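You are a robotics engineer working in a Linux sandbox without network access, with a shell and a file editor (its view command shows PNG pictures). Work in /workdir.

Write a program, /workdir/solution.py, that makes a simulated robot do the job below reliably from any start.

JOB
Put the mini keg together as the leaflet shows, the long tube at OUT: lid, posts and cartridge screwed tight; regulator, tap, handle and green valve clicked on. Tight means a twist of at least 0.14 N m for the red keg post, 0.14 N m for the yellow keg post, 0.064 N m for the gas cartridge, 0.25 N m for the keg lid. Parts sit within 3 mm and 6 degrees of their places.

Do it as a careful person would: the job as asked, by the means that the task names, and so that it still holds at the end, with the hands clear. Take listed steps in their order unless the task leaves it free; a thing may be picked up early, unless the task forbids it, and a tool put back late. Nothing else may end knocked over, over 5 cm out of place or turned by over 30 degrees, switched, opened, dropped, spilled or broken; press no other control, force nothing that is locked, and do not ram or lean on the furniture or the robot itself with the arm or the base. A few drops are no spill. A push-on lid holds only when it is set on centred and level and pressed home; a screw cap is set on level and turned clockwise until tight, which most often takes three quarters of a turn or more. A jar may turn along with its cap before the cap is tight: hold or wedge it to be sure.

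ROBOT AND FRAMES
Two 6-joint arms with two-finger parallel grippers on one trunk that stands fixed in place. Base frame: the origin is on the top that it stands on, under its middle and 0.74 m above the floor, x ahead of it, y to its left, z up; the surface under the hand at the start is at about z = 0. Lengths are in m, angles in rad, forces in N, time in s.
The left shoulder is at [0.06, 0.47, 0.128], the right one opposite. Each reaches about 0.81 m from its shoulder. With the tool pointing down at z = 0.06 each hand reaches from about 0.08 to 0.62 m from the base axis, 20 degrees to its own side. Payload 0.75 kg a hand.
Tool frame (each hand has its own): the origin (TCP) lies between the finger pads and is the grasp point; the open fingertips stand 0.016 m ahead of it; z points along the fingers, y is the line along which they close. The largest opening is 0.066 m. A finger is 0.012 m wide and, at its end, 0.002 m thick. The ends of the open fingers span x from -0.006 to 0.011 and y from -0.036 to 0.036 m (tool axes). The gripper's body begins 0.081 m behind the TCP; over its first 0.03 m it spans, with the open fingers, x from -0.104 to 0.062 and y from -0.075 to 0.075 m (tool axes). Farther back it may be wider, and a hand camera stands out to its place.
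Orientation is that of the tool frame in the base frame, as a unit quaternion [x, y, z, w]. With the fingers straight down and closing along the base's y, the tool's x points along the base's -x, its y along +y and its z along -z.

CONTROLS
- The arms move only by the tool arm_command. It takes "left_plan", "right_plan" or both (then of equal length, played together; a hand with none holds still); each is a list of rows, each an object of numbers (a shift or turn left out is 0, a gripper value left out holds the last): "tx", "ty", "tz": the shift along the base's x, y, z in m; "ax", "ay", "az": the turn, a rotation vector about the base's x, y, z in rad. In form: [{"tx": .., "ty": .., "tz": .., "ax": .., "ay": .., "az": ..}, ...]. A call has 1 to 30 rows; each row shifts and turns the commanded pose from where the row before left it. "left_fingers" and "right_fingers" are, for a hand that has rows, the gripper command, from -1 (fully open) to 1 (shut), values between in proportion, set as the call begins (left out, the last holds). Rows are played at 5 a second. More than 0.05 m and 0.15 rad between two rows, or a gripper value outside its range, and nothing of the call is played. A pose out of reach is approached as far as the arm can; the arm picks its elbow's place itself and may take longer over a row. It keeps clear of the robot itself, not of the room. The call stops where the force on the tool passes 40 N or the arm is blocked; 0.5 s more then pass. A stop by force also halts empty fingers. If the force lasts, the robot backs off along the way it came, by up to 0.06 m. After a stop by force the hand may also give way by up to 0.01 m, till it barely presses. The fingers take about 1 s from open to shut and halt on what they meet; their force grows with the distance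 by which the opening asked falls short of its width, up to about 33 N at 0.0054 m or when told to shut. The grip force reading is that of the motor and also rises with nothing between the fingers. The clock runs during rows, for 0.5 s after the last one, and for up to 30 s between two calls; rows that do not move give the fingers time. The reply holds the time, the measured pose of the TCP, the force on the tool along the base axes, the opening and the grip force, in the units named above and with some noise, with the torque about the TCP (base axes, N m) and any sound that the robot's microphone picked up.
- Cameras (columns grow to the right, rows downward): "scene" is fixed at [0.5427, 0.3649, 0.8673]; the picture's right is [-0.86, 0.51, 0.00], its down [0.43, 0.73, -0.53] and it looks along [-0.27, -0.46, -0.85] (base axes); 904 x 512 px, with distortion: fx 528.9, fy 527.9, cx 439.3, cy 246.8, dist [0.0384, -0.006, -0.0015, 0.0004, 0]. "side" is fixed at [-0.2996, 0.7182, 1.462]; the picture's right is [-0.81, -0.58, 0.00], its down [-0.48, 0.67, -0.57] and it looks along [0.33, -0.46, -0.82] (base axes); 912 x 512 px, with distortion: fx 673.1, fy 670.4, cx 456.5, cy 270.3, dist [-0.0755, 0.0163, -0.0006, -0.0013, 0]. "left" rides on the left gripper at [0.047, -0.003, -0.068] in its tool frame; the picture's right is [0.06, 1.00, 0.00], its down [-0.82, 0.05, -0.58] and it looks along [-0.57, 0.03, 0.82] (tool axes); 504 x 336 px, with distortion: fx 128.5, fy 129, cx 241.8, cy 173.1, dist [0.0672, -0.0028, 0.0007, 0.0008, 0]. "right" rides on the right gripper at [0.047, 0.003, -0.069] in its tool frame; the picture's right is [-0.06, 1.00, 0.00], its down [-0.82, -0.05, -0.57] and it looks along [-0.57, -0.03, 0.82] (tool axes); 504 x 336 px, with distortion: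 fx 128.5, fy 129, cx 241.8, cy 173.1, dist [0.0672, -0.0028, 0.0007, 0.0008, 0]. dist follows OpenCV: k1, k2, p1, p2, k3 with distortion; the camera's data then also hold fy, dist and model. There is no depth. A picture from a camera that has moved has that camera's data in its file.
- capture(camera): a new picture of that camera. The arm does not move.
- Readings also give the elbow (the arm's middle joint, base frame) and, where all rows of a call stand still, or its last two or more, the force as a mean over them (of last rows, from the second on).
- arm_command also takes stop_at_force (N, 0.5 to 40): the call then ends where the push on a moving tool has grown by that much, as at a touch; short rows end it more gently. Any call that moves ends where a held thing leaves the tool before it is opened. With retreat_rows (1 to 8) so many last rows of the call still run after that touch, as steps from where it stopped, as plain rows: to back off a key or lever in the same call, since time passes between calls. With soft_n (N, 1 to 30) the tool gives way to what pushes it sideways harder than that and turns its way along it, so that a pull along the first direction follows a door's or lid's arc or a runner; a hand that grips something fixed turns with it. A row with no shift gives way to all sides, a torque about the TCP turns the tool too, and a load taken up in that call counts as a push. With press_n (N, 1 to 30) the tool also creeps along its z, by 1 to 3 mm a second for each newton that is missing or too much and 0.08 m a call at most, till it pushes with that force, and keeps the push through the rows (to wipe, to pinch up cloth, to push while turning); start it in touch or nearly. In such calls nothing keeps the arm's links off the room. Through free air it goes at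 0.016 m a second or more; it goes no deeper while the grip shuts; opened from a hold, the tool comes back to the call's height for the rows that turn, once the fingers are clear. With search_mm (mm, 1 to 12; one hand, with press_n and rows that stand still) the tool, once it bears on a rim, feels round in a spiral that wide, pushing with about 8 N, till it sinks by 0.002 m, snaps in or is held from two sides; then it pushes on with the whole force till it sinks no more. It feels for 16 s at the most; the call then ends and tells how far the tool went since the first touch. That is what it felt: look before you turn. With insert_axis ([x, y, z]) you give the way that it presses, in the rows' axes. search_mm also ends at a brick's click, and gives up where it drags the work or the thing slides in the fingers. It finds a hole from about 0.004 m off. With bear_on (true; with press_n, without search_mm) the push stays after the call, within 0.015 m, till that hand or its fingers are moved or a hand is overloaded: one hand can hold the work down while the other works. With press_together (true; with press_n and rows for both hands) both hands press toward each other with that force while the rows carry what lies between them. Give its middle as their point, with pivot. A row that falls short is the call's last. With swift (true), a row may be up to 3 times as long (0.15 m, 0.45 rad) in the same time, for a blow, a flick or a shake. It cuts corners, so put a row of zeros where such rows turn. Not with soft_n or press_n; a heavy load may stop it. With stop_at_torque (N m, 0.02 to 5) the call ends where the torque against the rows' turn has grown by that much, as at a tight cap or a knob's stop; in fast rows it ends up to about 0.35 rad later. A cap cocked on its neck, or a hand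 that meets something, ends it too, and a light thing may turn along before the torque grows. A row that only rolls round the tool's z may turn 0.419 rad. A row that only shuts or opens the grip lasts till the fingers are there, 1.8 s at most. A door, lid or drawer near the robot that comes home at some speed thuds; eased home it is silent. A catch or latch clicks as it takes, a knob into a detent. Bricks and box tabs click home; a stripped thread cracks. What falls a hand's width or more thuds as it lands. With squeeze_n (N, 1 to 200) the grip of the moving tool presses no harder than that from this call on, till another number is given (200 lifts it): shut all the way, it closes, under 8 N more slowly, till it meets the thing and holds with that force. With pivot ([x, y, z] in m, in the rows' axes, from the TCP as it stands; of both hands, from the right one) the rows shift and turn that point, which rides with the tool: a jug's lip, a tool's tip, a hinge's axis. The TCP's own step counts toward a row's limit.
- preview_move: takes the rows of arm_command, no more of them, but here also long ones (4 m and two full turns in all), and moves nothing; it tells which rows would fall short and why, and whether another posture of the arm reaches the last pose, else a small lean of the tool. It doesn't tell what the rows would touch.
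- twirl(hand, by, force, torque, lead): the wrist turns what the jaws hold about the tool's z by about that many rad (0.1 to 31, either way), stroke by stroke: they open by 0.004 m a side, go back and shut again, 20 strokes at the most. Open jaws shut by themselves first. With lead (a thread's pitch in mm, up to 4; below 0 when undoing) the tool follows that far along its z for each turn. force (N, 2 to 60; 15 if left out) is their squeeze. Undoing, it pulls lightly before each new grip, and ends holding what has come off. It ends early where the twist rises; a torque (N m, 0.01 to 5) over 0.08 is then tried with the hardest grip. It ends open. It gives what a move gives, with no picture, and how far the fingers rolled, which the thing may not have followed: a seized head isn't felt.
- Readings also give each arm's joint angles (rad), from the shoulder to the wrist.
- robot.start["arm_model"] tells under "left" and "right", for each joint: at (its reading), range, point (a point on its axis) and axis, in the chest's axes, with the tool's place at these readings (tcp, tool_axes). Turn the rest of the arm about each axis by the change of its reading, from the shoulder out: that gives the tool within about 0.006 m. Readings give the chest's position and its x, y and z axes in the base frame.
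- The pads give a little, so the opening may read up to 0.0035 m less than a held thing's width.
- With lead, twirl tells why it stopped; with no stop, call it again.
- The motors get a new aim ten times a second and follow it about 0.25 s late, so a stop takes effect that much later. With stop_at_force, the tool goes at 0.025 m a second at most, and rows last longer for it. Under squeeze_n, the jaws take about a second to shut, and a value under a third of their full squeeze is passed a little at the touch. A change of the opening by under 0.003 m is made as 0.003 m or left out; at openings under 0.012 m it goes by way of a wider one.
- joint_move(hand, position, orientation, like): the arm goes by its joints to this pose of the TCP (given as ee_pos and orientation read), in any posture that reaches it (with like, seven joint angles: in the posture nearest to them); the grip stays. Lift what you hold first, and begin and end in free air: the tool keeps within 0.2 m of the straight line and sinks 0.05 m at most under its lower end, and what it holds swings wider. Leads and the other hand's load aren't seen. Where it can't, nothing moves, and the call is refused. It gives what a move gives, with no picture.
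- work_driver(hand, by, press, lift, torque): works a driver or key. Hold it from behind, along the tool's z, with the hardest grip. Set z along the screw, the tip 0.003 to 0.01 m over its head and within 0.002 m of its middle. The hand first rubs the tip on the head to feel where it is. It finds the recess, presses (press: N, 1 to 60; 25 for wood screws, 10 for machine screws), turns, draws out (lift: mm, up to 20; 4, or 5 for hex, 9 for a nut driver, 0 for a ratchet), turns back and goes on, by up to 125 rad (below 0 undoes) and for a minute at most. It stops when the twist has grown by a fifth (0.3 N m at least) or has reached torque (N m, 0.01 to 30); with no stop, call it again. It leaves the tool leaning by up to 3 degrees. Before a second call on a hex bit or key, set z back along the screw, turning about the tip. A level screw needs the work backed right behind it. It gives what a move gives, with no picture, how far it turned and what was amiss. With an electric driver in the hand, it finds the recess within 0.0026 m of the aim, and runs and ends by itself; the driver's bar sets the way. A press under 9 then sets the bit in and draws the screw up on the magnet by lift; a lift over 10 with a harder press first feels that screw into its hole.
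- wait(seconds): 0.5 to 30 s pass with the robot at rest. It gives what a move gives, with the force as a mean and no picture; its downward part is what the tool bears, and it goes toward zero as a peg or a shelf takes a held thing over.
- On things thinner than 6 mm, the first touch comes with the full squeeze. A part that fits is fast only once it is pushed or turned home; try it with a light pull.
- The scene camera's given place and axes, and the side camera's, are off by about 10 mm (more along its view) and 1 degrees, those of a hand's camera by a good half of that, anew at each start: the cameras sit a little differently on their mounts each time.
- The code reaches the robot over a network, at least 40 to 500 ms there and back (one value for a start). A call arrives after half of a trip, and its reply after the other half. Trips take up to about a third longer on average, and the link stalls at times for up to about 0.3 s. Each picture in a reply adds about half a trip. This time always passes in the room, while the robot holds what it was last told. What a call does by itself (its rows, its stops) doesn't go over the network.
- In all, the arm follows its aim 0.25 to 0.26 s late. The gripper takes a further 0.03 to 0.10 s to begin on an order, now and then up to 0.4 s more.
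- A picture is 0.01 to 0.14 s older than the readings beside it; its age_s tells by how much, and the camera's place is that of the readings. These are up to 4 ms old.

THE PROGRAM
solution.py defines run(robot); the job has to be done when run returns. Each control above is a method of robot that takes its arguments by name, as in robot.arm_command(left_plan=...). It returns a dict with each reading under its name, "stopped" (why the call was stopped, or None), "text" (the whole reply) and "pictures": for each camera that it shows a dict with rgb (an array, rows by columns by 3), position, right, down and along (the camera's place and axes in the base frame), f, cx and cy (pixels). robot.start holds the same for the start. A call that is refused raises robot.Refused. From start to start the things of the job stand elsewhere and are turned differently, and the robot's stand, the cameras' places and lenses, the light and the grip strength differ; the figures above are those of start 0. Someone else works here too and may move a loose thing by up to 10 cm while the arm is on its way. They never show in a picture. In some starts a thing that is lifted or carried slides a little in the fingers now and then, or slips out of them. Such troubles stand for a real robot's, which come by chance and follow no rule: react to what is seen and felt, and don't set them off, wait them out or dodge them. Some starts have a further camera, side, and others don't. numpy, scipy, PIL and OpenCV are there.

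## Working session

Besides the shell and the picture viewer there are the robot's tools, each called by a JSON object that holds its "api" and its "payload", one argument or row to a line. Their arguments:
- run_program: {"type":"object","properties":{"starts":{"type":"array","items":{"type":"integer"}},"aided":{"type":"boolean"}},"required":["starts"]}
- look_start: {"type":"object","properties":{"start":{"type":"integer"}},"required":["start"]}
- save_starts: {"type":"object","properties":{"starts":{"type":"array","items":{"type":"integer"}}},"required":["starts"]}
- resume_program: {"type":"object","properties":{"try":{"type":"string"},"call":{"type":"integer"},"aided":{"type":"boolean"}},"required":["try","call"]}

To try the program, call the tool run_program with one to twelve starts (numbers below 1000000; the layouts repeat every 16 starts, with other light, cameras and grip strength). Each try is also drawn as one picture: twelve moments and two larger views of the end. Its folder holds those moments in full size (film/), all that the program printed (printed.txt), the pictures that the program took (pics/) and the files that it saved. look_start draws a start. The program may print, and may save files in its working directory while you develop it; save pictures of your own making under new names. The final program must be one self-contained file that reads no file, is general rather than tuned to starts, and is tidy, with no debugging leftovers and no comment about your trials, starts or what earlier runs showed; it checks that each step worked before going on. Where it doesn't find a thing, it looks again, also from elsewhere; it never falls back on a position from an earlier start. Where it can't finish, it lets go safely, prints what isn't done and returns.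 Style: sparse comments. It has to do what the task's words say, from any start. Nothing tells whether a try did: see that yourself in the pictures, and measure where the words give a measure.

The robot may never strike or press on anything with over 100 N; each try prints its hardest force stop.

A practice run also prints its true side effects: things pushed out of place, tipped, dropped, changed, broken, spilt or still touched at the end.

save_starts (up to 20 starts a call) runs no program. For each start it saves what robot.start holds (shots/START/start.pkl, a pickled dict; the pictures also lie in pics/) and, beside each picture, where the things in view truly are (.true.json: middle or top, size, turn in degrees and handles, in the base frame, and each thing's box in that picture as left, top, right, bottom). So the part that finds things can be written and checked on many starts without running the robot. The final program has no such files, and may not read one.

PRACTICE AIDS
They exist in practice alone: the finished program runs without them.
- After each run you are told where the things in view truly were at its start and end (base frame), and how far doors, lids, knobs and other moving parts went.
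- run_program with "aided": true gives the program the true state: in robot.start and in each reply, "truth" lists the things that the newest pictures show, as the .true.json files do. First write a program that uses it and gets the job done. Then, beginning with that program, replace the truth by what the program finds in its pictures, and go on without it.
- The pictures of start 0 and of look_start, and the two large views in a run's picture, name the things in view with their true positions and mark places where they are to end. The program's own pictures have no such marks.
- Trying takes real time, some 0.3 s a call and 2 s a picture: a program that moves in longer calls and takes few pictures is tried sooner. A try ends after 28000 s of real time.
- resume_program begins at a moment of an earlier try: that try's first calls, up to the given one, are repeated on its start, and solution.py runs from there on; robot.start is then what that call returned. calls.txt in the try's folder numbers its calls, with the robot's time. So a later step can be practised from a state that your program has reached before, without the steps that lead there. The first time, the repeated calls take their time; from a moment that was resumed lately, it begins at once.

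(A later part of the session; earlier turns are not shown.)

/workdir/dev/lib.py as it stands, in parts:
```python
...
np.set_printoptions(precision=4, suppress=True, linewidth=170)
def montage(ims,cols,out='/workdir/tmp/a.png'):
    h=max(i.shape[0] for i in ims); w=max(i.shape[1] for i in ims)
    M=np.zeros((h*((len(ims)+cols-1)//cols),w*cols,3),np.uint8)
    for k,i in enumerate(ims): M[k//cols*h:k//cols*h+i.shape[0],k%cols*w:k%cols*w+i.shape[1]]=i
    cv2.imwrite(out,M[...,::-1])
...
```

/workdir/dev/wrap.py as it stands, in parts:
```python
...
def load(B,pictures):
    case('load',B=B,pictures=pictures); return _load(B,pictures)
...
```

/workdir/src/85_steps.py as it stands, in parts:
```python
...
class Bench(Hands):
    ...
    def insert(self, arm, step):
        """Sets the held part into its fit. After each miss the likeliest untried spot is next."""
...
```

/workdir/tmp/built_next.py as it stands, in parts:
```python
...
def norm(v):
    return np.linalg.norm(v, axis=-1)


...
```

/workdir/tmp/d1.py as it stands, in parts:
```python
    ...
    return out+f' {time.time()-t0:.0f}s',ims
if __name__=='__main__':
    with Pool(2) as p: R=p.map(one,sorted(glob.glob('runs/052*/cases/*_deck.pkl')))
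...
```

```bash
cd /workdir && cp solution.py tmp/built_076.py && rm -rf tmp/src_076 && cp -r src tmp/src_076 && ls runs/076_start142 && for d in runs/076_start*; do echo "== $d: $(wc -c < $d/printed.txt)"; cat $d/printed.txt | cut -c1-200; done; head -30 runs/076_start142/calls.txt | cut -c1-220; cat dev/final.py
```

```text
calls.txt
film
film.png
pics
printed.txt
solution.py
== runs/076_start135: 0
== runs/076_start136: 0
== runs/076_start137: 0
== runs/076_start138: 0
== runs/076_start139: 0
== runs/076_start140: 0
== runs/076_start141: 0
== runs/076_start142: 0
== runs/076_start143: 0
== runs/076_start144: 0
1 0.1 s capture
2 0.5 s capture
3 1.5 s joint_move
4 4.5 s arm_command
5 5.4 s joint_move
6 8.9 s arm_command
7 9.0 s capture
8 11.5 s arm_command
9 11.6 s capture
10 15.4 s arm_command
11 15.5 s capture
12 19.6 s arm_command
13 19.7 s capture
14 25.4 s arm_command
15 25.6 s capture
16 29.6 s arm_command
17 29.7 s capture
18 36.6 s arm_command
19 40.1 s arm_command
20 40.2 s capture
21 46.5 s arm_command
22 46.6 s capture
23 53.5 s arm_command
24 54.4 s arm_command
25 54.6 s capture
26 60.9 s arm_command
27 61.0 s capture
28 66.9 s arm_command
29 67.1 s capture
30 71.9 s arm_command
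"""last known truth of each part in the keg's frame (aided runs)"""
import sys; sys.path.insert(0,'/workdir/dev')
from lib import *
for run in sorted(glob.glob('/workdir/runs/'+sys.argv[1]+'*')):
    f=open(run+'/tape.pkl','rb'); seen={}; keg=None; vt=[]
    while True:
        try: c,k,r=pickle.load(f)
        except Exception: break
        if c!='capture' or not r.get('truth'): continue
        keg=next((t for t in r['truth'] if t['name']=='mini keg'),keg)
        for t in r['truth']:
            if t['name'] in NAMES and keg and t['centre'][2]>0.06:
                rel=turn(Z,-keg['yaw']*DEG)@(np.array(t['centre'])-[*keg['centre'][:2],0])
                seen[t['name']+('+' if 'poppet' in t['name'] and rel[0]>0 else '')]=(np.round(rel*1e3).astype(int).tolist(),t['tilt'],round((t['yaw']-keg['yaw']+180)%360-180))
    print(run[14:],'; '.join(f'{n.split()[-1] if "poppet" not in n else n[-7:]} {p} t{t:.0f}'+(f' y{y}' if n in('gas regulator','tap coupler') else '') for n,(p,t,y) in seen.items()))
```

View /workdir/runs/076_start142/film.png

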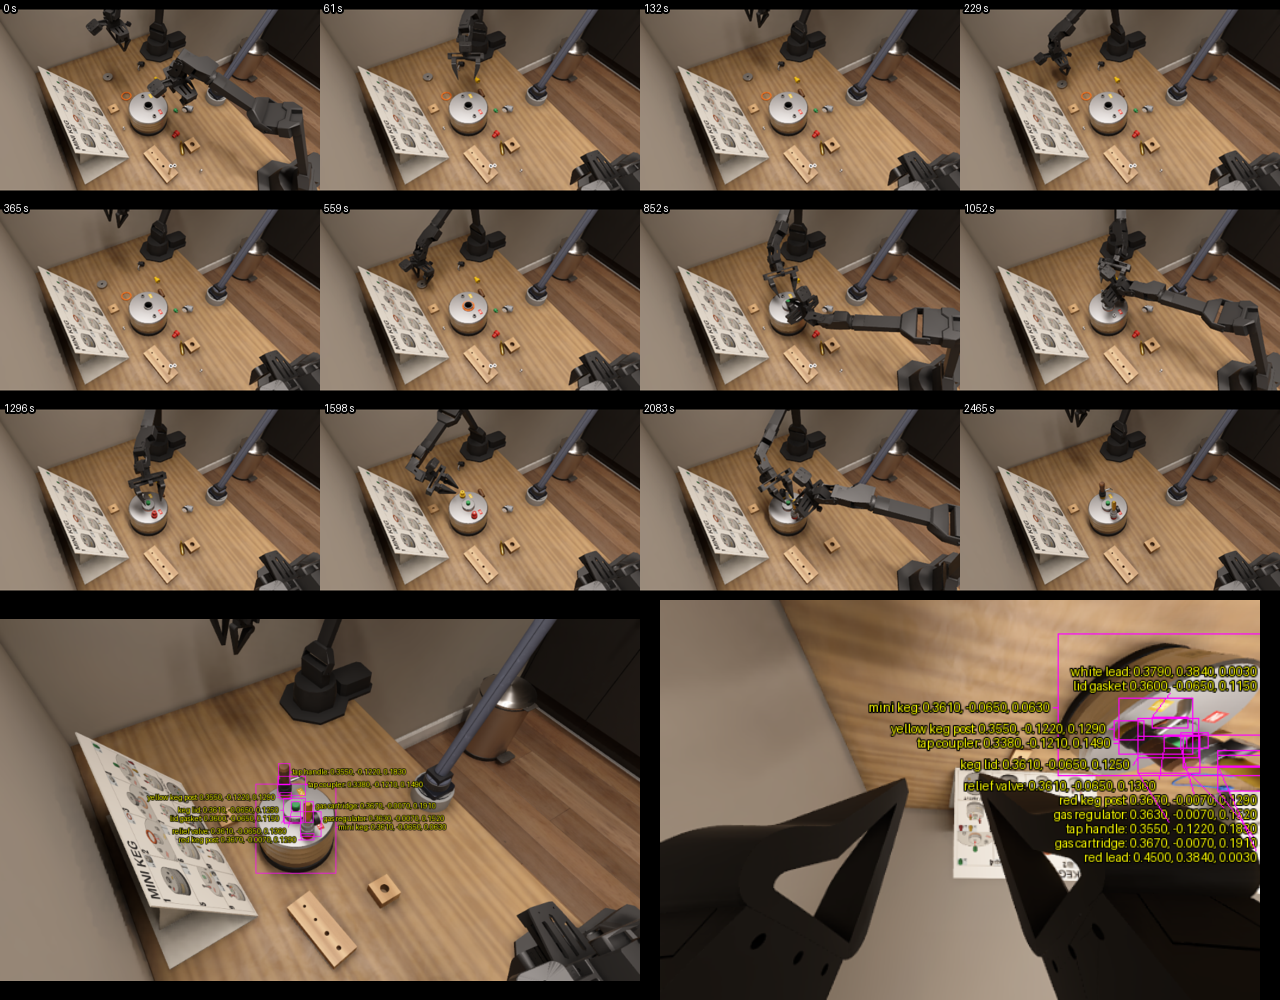

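```bash
cd /workdir && ls runs/076_start142/pics | wc -l; ls runs/076_start142/pics | head -8; ls runs/076_start142/pics | tail -4; ls runs/076_start142/film; cat runs/076_start142/pics/$(ls runs/076_start142/pics | grep json | sed -n 50p) | head -c 700; echo; cat dev/sheet.py; grep -v "arm_command$" runs/076_start142/calls.txt | grep -v "capture$" | grep -v "joint_move$" | head -20 | cut -c1-200
```

```text
650
000_left.json
000_left.png
000_right.json
000_right.png
000_scene.json
000_scene.png
000_side.json
000_side.png
962_right.json
962_right.png
982_right.json
982_right.png
00_0s.png
01_61s.png
02_132s.png
03_229s.png
04_365s.png
05_559s.png
06_852s.png
07_1052s.png
08_1296s.png
09_1598s.png
10_2083s.png
11_2465s.png
{"position": [0.4622, -0.44, 0.1123], "right": [0.9342, -0.3368, -0.1174], "down": [-0.1949, -0.7576, 0.6229], "along": [-0.2987, -0.5591, -0.7734], "f": 128.5, "cx": 241.8, "cy": 173.1, "fy": 129.0, "dist": [0.0672, -0.0028, 0.0007, 0.0008, 0], "model": "radial", "age_s": 0.084}
import sys; sys.path.insert(0,'/workdir/dev')
from lib import *
# usage: sheet.py rundir [from [to [pattern]]]
run=glob.glob('/workdir/runs/'+sys.argv[1]+'*')[0]; a=int(sys.argv[2]) if len(sys.argv)>2 else 0; b=int(sys.argv[3]) if len(sys.argv)>3 else 99999
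fs=[f for f in sorted(glob.glob(run+'/my/*'+(sys.argv[4] if len(sys.argv)>4 else '')+'*.png')) if a<=int(os.path.basename(f)[:4])<=b][:15]
if fs: montage([cv2.imread(f)[...,::-1] for f in fs],3 if len(fs)>4 else 2); print(len(fs))
```

```bash
cd /workdir && cat > dev/ports.py <<'E'
"""crops round a port from a run's own pictures: ports.py RUN x y [from to n]"""
import sys, glob, json, os, cv2, numpy as np
def crops(run, p, a, b, n, size=128, half=0.032):
    out=[]
    for f in sorted(glob.glob(run+'/pics/*.json'), key=lambda f:int(os.path.basename(f).split('_')[0])):
        k=int(os.path.basename(f).split('_')[0]); c=json.load(open(f))
        if not a<=k<=b or 'scene' in f or 'side' in f: continue
        d=np.array(p)-c['position']; x,y,z=d@np.array([c['right'],c['down'],c['along']]).T
        if z<0.03 or np.linalg.norm(d)>0.2: continue
        r2=(x*x+y*y)/z/z; s=1+c['dist'][0]*r2+c['dist'][1]*r2*r2
        u,v=c['cx']+c['f']*x/z*s,c['cy']+c['fy']*y/z*s
        if not(20<u<484 and 15<v<320): continue
        w=half/z*c['f']*s; im=cv2.imread(f[:-5]+'.png')
        M=np.array([[2*w/size,0,u-w],[0,2*w/size,v-w]])
        t=cv2.warpAffine(im,M,(size,size),flags=cv2.WARP_INVERSE_MAP|cv2.INTER_CUBIC)
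        cv2.putText(t,str(k),(2,11),0,0.4,(0,255,255),1); out.append(t)
    if len(out)>n: out=[out[i] for i in np.linspace(0,len(out)-1,n).round().astype(int)]
    return out+[np.zeros((size,size,3),np.uint8)]*(n-len(out))
if __name__=='__main__':
    run=glob.glob('/workdir/runs/'+sys.argv[1]+'*')[0]; x,y=map(float,sys.argv[2:4]); a,b,n=map(int,sys.argv[4:7])
    o=crops(run,[x,y,0.128],a,b,n)
    cv2.imwrite('/workdir/tmp/a.png',np.vstack([np.hstack(o[i:i+10]) for i in range(0,n,10)]))
E
awk '$2>740 && $2<745 || $2>1400 && $2<1405' runs/076_start142/calls.txt; python dev/ports.py 076_start142 0.355 -0.122 370 900 60
```

```text
773 1401.0 s arm_command
774 1402.0 s arm_command
775 1403.5 s arm_command
```

View /workdir/tmp/a.png

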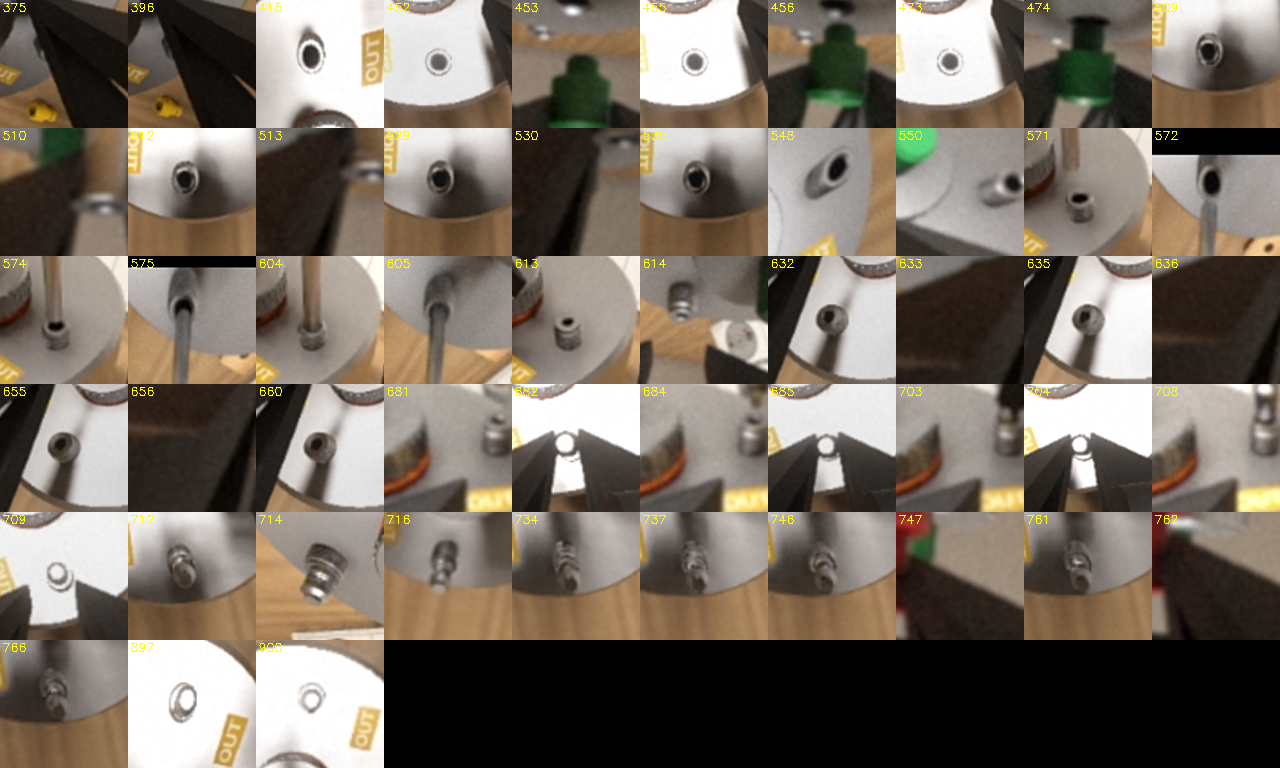

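```bash
cd /workdir && python - <<'E'
import sys; sys.path.insert(0,'dev')
from ports import *
rows=[]
for s,p,a,b in ((142,(0.367,-0.007),500,790),(135,(0.218,-0.099),540,830),(136,(0.3,-0.008),500,720),(139,(0.24,-0.084),560,860),(141,(0.314,-0.121),540,830),(143,(0.247,-0.13),520,800)):
    o=crops(f'runs/076_start{s}',[*p,0.128],a,b,32,80)
    cv2.putText(o[0],f's{s}',(2,75),0,0.5,(0,0,255),2)
    rows+= [np.hstack(o[:16]),np.hstack(o[16:])]
cv2.imwrite('tmp/a.png',np.vstack(rows))
E
```

```text
(no output)
```

View /workdir/tmp/a.png

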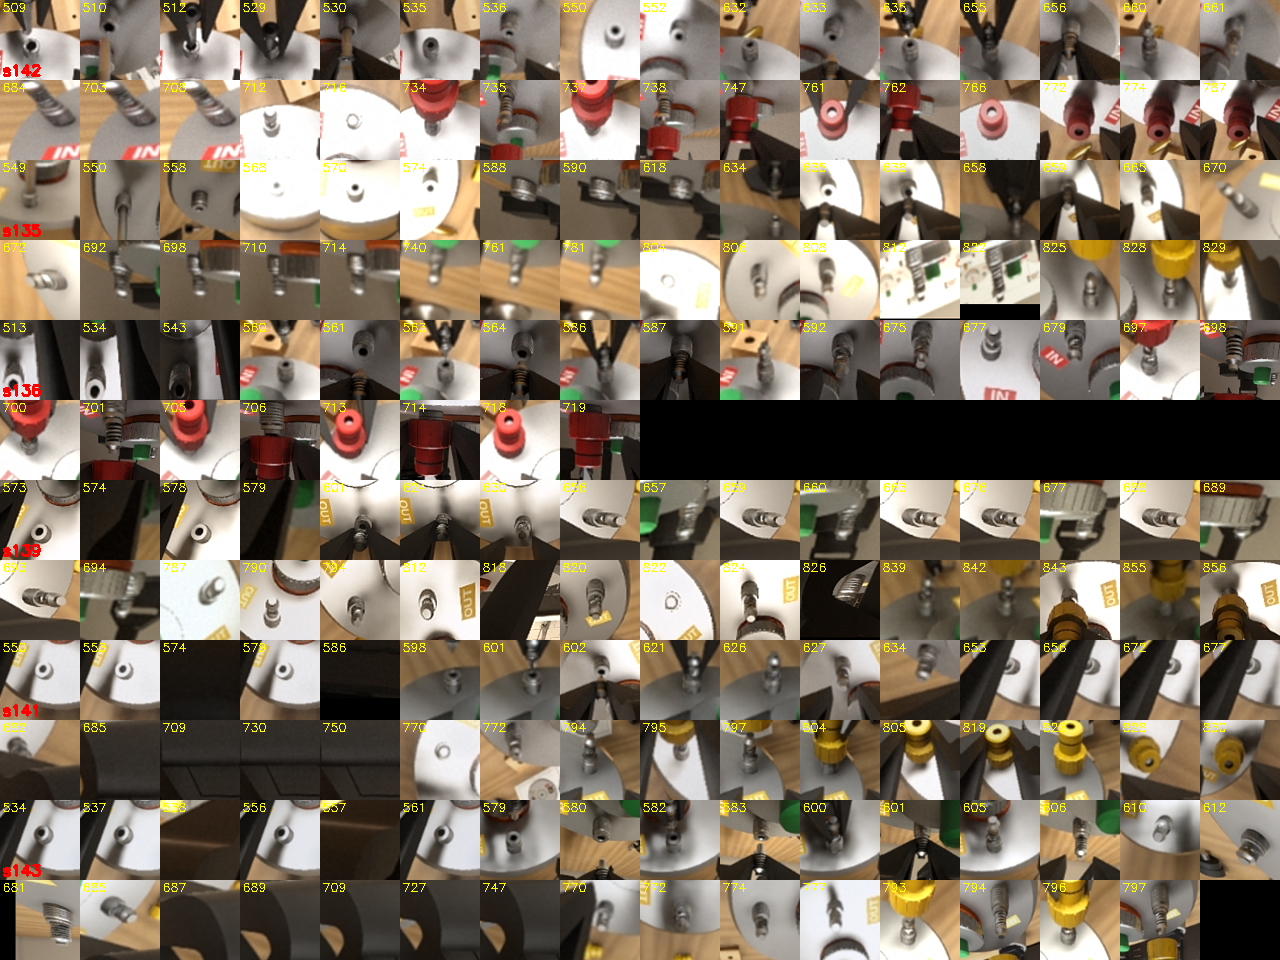

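```bash
cd /workdir
sed -n 1,420p solution.py
```

```text
"""Puts the mini keg together with two arms, guided by their hand cameras."""
import collections
import functools
import itertools

import cv2
import numpy as np
from scipy.spatial import ConvexHull

MM = 1e-3
DEG = np.pi / 180
UP = np.array([0., 0., 1.])
X, Y, Z = range(3)


class Trouble(Exception):
    """A step didn't work out."""


class BadGrip(Trouble):
    """The held part has to be put down and taken anew."""


# ---------------------------------------------------------------- geometry

def norm(v):
    return np.linalg.norm(v, axis=-1)


def unit(v):
    return np.asarray(v, float) / (norm(v)[..., None] + 1e-12)


def turn(axis, angle):
    R = np.zeros(np.shape(angle) + (3, 3))
    i, j = (axis + 1) % 3, (axis + 2) % 3
    R[..., axis, axis] = 1
    R[..., i, i] = R[..., j, j] = np.cos(angle)
    R[..., j, i] = np.sin(angle)
    R[..., i, j] = -np.sin(angle)
    return R


def rotation(vector):
    return cv2.Rodrigues(np.array(vector, float))[0]


def rotvec(R):
    sine = np.array([R[2, 1] - R[1, 2], R[0, 2] - R[2, 0], R[1, 0] - R[0, 1]]) / 2
    cosine = (np.trace(R) - 1) / 2
    if cosine < -0.9:
        return cv2.Rodrigues(np.array(R))[0].ravel()
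    return unit(sine) * np.arctan2(norm(sine), cosine)


def angle_between(a, b):
    return np.arctan2(norm(np.cross(a, b)), np.sum(np.multiply(a, b), -1))


def frame(R=np.eye(3), p=(0., 0., 0.)):
    T = np.zeros(np.broadcast_shapes(np.shape(R)[:-2], np.shape(p)[:-1]) + (4, 4))
    T[..., :3, :3], T[..., :3, 3], T[..., 3, 3] = R, p, 1
    return T


def shift(x=0., y=0., z=0.):
    return frame(p=np.stack(np.broadcast_arrays(x, y, z), -1))


def spin(angle):
    return frame(turn(Z, angle))


def inverse(T):
    R = np.swapaxes(T[..., :3, :3], -1, -2)
    return frame(R, -(R @ T[..., :3, 3:])[..., 0])


def carry(T, points):
    """Points (n x 3, or a single one) taken through one frame or a stack of frames."""
    if np.ndim(points) == 1:
        return T[..., :3, :3] @ np.asarray(points, float) + T[..., :3, 3]
    offset = T[:3, 3] if T.ndim == 2 else T[..., None, :3, 3]
    return points @ np.swapaxes(T[..., :3, :3], -1, -2) + offset


def nudged(T, step, about):
    """T shifted by step[:3] and turned by step[3:] about a point, all in the outer axes."""
    R = rotation(step[3:])
    return frame(R, about + step[:3] - R @ about) @ T


def difference(A, B, about):
    """The step for which nudged(A, step, about) is B."""
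    D = B @ inverse(A)
    return np.r_[carry(D, about) - about, rotvec(D[:3, :3])]


def ring(radius, count, z=0.):
    a = np.arange(count) * 2 * np.pi / count
    return np.stack([radius * np.cos(a), radius * np.sin(a), np.full(count, z)], 1)


def grid(*axes):
    return np.stack(np.meshgrid(*axes, indexing='ij'), -1).reshape(-1, len(axes))


def span(reach, step):
    return np.arange(-round(reach / step), round(reach / step) + 1) * step


def ramp(value, zero, one):
    return np.clip((value - zero) / (one - zero), 0, 1)


def bend(a, b):
    """The least rotation that takes direction a to direction b."""
    return rotation(unit(np.cross(a, b)) * angle_between(a, b))


# ---------------------------------------------------------------- pictures and edge models

class Picture:
    def __init__(self, data):
        self.rgb = data['rgb']
        self.size = np.array(self.rgb.shape[1::-1])
        self.focal = np.array([data['f'], data.get('fy', data['f'])])
        self.centre = np.array([data['cx'], data['cy']])
        self.dist = data.get('dist', np.zeros(5))
        u, _, v = np.linalg.svd(np.array([data['right'], data['down'], data['along']]).T)
        self.pose = frame(u @ v, data['position'])
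        self.free = np.ones(self.rgb.shape[:2], np.uint8)
        self.hands, self.loads = [], []

    @property
    def eye(self):
        return self.pose[:3, 3]

    def pixels(self, Q):
        z = np.maximum(Q[..., 2], 1e-4)
        x, y = np.clip(Q[..., 0] / z, -2.6, 2.6), np.clip(Q[..., 1] / z, -2.6, 2.6)
        k1, k2, p1, p2, k3 = self.dist
        r = x * x + y * y
        u = x * k + 2 * p1 * x * y + p2 * (r + 2 * x * x)
        v = y * k + 2 * p2 * x * y + p1 * (r + 2 * y * y)
        return np.stack([u, v], -1) * self.focal + self.centre

    def project(self, P):
        return self.pixels((P - self.eye) @ self.pose[:3, :3])

    def shows(self, uv):
        inside = ((uv > 3) & (uv < self.size - 4)).all(-1)
        return inside & (sample(self.free, uv, cv2.INTER_NEAREST) > 0)

    @functools.lru_cache(8)
    def gradient(self):
        """Slopes of brightness and colour, along u and along v."""
        r, g, b = cv2.split(cv2.GaussianBlur(self.rgb.astype(np.float32), (0, 0), 0.6))
        F = cv2.merge([(r + g + b) / 120, (r - b) / 40, (2 * g - r - b) / 60])
        return cv2.Scharr(F, -1, 1, 0) / 32, cv2.Scharr(F, -1, 0, 1) / 32

    @functools.lru_cache(24)
    def tint(self):
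        """Per pixel: log brightness, redness and yellowness, each against the table's wood."""
        r, g, b = cv2.split(np.log(cv2.GaussianBlur(self.rgb.astype(np.float32), (0, 0), 0.5) + 12))
        image = cv2.merge([(r + g + b) / 3, r - g, g - b])
        uv = self.project(grid(np.arange(0.05, 0.6, 0.01), np.arange(-0.6, 0.33, 0.01), [0]))
        wood = sample(image, uv[self.shows(uv)])
        wood = wood[wood[:, 1] + wood[:, 2] > 0.3]
        return image - np.float32(np.median(wood, 0) if len(wood) > 50 else [4.9, 0.28, 0.4])

    @functools.lru_cache(8)
    def roughness(self):
        """Per pixel, from 0 to 1: how much fine grey pattern lies about it."""
        light, red, yellow = cv2.split(self.tint())
        detail = cv2.GaussianBlur(np.abs(light - cv2.GaussianBlur(light, (0, 0), 1.5)), (0, 0), 1.2)
        return np.float32(ramp(detail, 0.012, 0.05) * ramp(red + yellow, 0.2, -0.1))

    def slope(self, uv, normal, sign=0):
        """Strength of an edge across normal; with sign, only of one that brightens that way."""
        du, dv = (sample(g, uv) for g in self.gradient())
        across = du * normal[..., :1] + dv * normal[..., 1:]
        along = du * normal[..., 1:] - dv * normal[..., :1]
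        strength = np.maximum(norm(across) - 0.7 * norm(along), 0)
        return strength * (sign * across[..., 0] >= 0)


def sample(image, uv, mode=cv2.INTER_LINEAR):
    flat = np.asarray(uv, np.float32).reshape(-1, 2)
    count = len(flat)
    flat = np.resize(flat, (count // 512 + 1, 512, 2))
    out = cv2.remap(image, flat, None, mode, borderMode=cv2.BORDER_REPLICATE)
    return out.reshape((-1,) + image.shape[2:])[:count].reshape(np.shape(uv)[:-1] + image.shape[2:])


class Lathe:
    """A body of revolution. Its profile (r, z in mm) runs up the outside and down any bore.

    The rims listed in soft only show against the background."""

    def __init__(self, profile, colour=None, place=np.eye(4), soft=()):
        self.v = np.array(profile, float) * MM
        self.place, self.colour, self.soft = place, colour, soft
        self.d = np.diff(self.v, axis=0)
        self.n = unit(self.d[:, ::-1] * [1, -1])
        self.middle = carry(place, [0, 0, self.v[:, 1].mean()])

    def outline(self, eye, step):
        """Points, with their tangents, on the rims and contours that face the eye."""
        c = carry(inverse(self.place), eye)
        rho, phi = np.hypot(c[0], c[1]), np.arctan2(c[1], c[0])
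        limit = (self.n * self.v[:-1]).sum(1) - self.n[:, 1] * c[2]
        points, tangents = [np.zeros((0, 3))], [np.zeros((0, 3))]
        for i in np.flatnonzero(self.v[:, 0]):
            way = ring(1, int(np.clip(2 * np.pi * self.v[i, 0] / step, 8, 120)))
            a, b = max(i - 1, 0), min(i, len(self.n) - 1)
            fa, fb = (self.n[k, 0] * (way @ c) > limit[k] for k in (a, b))
            convex = self.n[a, 0] * self.n[b, 1] >= self.n[a, 1] * self.n[b, 0]
            way = way[(fa ^ fb) & convex if i in self.soft else fa | fb if convex else fa & fb]
            points.append(way * self.v[i, 0] + UP * self.v[i, 1])
            tangents.append(way[:, [1, 0, 2]] * [-1, 1, 0])
        for i in range(len(self.n)):
            count = int(norm(self.d[i]) / step + 0.3)
            if not count or abs(limit[i]) >= self.n[i, 0] * rho:
                continue
            rz = self.v[i] + self.d[i] * (np.arange(count)[:, None] + 0.5) / count
            for a in phi + np.array([1, -1]) * np.arccos(limit[i] / (self.n[i, 0] * rho)):
                plane = np.array([[np.cos(a), np.sin(a), 0], UP])
                points.append(rz @ plane)
                tangents.append(np.tile(unit(self.d[i]) @ plane, (count, 1)))
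        return carry(self.place, np.vstack(points)), np.vstack(tangents) @ self.place[:3, :3].T

    def surface(self, step):
        """Evenly spread points of the outer faces, with their normals."""
        points, normals = [], []
        for v, d, n in zip(self.v, self.d, self.n):
            count = int(norm(d) / step) + 1 if n[0] > -0.1 else 0
            for r, z in v + d * (np.arange(count)[:, None] + 0.5) / max(count, 1):
                way = ring(1, int(2 * np.pi * r * norm(d) / count / step ** 2) + 2)
                points.append(way * r + UP * z)
                normals.append(way * n[0] + UP * n[1])
        return carry(self.place, np.vstack(points)), np.vstack(normals) @ self.place[:3, :3].T

    def corners(self, count=12):
        return carry(self.place, np.vstack([ring(r, count, z) for r, z in self.v if r > 0]))

    def hit(self, eye, rays):
        """How far each ray gets before it meets the body."""
        c, d = carry(inverse(self.place), eye), rays @ self.place[:3, :3]
        (r0, z0), (dr, dz) = self.v[:-1].T, self.d.T
        flat = np.abs(dz) < 1e-7
        k = np.where(flat, 0, dr / np.where(flat, 1, dz))
        dd, cd, cc = (d[:, :2] ** 2).sum(1)[:, None], (d[:, :2] @ c[:2])[:, None], c[:2] @ c[:2]
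        e, g = r0 + k * (c[2] - z0), k * d[:, 2:]
        with np.errstate(all='ignore'):
            t = (z0 - c[2]) / d[:, 2:]
            u = (np.sqrt(cc + 2 * t * cd + t * t * dd) - r0) / dr
            best = np.where(flat & (t > 0) & (u >= 0) & (u <= 1), t, np.inf)
            A, B = dd - g * g, cd - e * g
            root = np.sqrt(B * B - A * (cc - e * e))
            for t in ((-B - root) / A, (-B + root) / A):
                u = (c[2] + t * d[:, 2:] - z0) / dz
                best = np.where(~flat & (t > 0) & (u >= 0) & (u <= 1) & (t < best), t, best)
        return best.min(1)


class Lines:
    """Straight edges between corners (mm); they hide nothing."""

    def __init__(self, corners, closed=True):
        self.v = np.array(list(corners) + list(corners[:1] if closed else []), float) * MM
        self.middle = self.v.mean(0)

    def outline(self, eye, step):
        points, tangents = [], []
        for a, b in zip(self.v, self.v[1:]):
            count = int(np.clip(norm(b - a) / step, 2, 40))
            points.append(a + (b - a) * np.arange(1, count + 1)[:, None] / (count + 1))
            tangents.append(np.tile(unit(b - a), (count, 1)))
        return np.vstack(points), np.vstack(tangents)

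    def hit(self, eye, rays):
        return np.full(len(rays), np.inf)


class Hull:
    """The convex body round some points, grown by a margin."""

    def __init__(self, points, margin=0.):
        planes = np.unique(ConvexHull(points).equations.round(6), axis=0)
        self.normals, self.offsets = planes[:, :3], margin - planes[:, 3]

    def hit(self, eye, rays):
        slope = rays @ self.normals.T
        with np.errstate(all='ignore'):
            t = (self.offsets - self.normals @ eye) / slope
        near, far = np.where(slope < 0, t, -np.inf).max(1), np.where(slope >= 0, t, np.inf).min(1)
        return np.where((near < far) & (near > 0), near, np.inf)


class Block(Hull):
    """A box that stands on z = 0 (sizes in mm); the edges of its top are what shows."""

    def __init__(self, x, y, z):
        super().__init__(grid([-x / 2, x / 2], [-y / 2, y / 2], [0, z]) * MM)
        top = rectangle(0, 0, z, x / 2, y / 2)
        self.middle, self.outline = top.middle, top.outline


class Sheet(Hull):
    """A flat sheet with four corners (mm); all its edges show but the last."""

    def __init__(self, corners):
        lines = Lines(corners, closed=False)
        super().__init__(np.vstack([lines.v, lines.v + [0.2 * MM, 0, 0]]))
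        self.middle, self.outline = lines.middle, lines.outline


def rectangle(x, y, z, half_x, half_y):
    return Lines([(x + a * half_x, y + b * half_y, z) for a, b in ((-1, -1), (1, -1), (1, 1), (-1, 1))])


def hidden(eye, points, blockers):
    """Which points lie behind one of the (bodies, pose) pairs."""
    out = np.zeros(len(points), bool)
    for bodies, T in blockers:
        back = inverse(T)
        origin = carry(back, eye)
        way = carry(back, points) - origin
        for body in bodies:
            out |= body.hit(origin, unit(way)) < norm(way) - 0.6 * MM
    return out


def edge_points(picture, bodies, T, blockers=(), spacing=2.5):
    """The edges of bodies at pose T that the picture can show: points and tangents."""
    eye = carry(inverse(T), picture.eye)
    found = [b.outline(eye, spacing * max(norm(eye - b.middle), 0.03) / picture.focal[0])
             for b in bodies]
    P = carry(T, np.vstack([p for p, _ in found]))
    t = np.vstack([t for _, t in found]) @ T[:3, :3].T
    keep = picture.shows(picture.project(P))
    P, t = P[keep], t[keep]
    keep = ~hidden(picture.eye, P, [(bodies, T), *blockers, *picture.hands])
    return P[keep], t[keep]


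def edge_normals(picture, P, t):
    uv = picture.project(P)
    way = unit(picture.project(P + 1e-4 * t) - uv)
    return uv, way[..., ::-1] * [-1, 1]


def nearest_edges(picture, uv, normal, reach, sign=0):
    """For each point, the offset in pixels to the likeliest edge along its normal, and its strength."""
    s = span(reach + 0.5, 0.5)
    g = picture.slope(uv[:, None] + s[:, None] * normal[:, None], normal[:, None], sign)
    left, mid, right = g[:, :-2], g[:, 1:-1], g[:, 2:]
    peaks = np.where((mid >= left) & (mid > right), mid, 0)
    k = (np.sqrt(peaks) * np.exp(-(s[1:-1] / reach) ** 2)).argmax(1)
    at = np.arange(len(k)), k
    bend = np.minimum(left[at] - 2 * mid[at] + right[at], -1e-9)
    return s[k + 1] + 0.5 * np.clip(0.5 * (left[at] - right[at]) / bend, -0.5, 0.5), peaks[at]


class Match:
    """Model edges set against those of one picture, as a linear problem in the model's pose."""

    def __init__(self, picture, P, t, about, reach, sign=0):
        self.uv, normal = edge_normals(picture, P, t)
        self.offset, strength = nearest_edges(picture, self.uv, normal, reach, sign)
        self.trust = np.clip(strength / 0.2, 0, 1) ** 2
        self.reach = reach
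        pull = np.stack([((picture.project(P + 1e-5 * e) - self.uv) * normal).sum(1) / 1e-5
                         for e in np.eye(3)], 1)
        self.J = np.hstack([pull, np.cross(P - about, pull)])

    def equations(self, step, slack):
        """Normal equations; slack is how far the camera may be off its place (m, rad)."""
        miss = self.offset - self.J @ step
        weight = self.trust / (1 + (miss / (0.3 * self.reach)) ** 2)
        H, b = self.J.T @ (self.J * weight[:, None]), self.J.T @ (weight * self.offset)
        ease = np.linalg.inv(np.eye(6) + H * np.repeat(slack, 3) ** 2)
        return ease @ H, ease @ b

    def support(self, step):
        return self.trust * np.exp(-((self.offset - self.J @ step) / 0.8) ** 2)


class Fit:
    """A pose fitted to edges in one or more pictures.

    edges(picture, T) gives the model's edge points; doubt (6 deviations along axes) is how far
    the pose may stray from T while it turns about the model's point pivot."""

    def __init__(self, pictures, edges, T, pivot, doubt, reaches=(4, 3, 2, 1.5), axes=np.eye(3),
                 slack=(0, 0), sign=0, start=None):
        basis = np.kron(np.eye(2), axes)
        prior = basis @ np.diag(1 / np.square(doubt)) @ basis.T
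        self.pose = T if start is None else start
        for reach in reaches:
            about = carry(self.pose, pivot)
            matches = [Match(p, *edges(p, self.pose), about, reach, sign) for p in pictures]
            home, step = difference(self.pose, T, about), np.zeros(6)
            for _ in range(5):
                self.H, b = (sum(e) for e in zip(*(m.equations(step, slack) for m in matches)))
                step = np.linalg.solve(self.H + prior, b + prior @ home)
            self.pose = nudged(self.pose, step, about)
        self.about = carry(self.pose, pivot)
        self.alone = nudged(self.pose, np.linalg.solve(self.H + prior / 100, b - self.H @ step),
                            self.about)
        support = np.concatenate([m.support(step) for m in matches])
        self.count = len(support)
        self.score = support.sum() / (self.count + 5)


def likeliest(pictures, edges, T, moves, count=3, sign=0):
    """Of the poses moves @ T, those that bring the most edges onto edges in the pictures."""
    score = np.zeros(len(moves))
```

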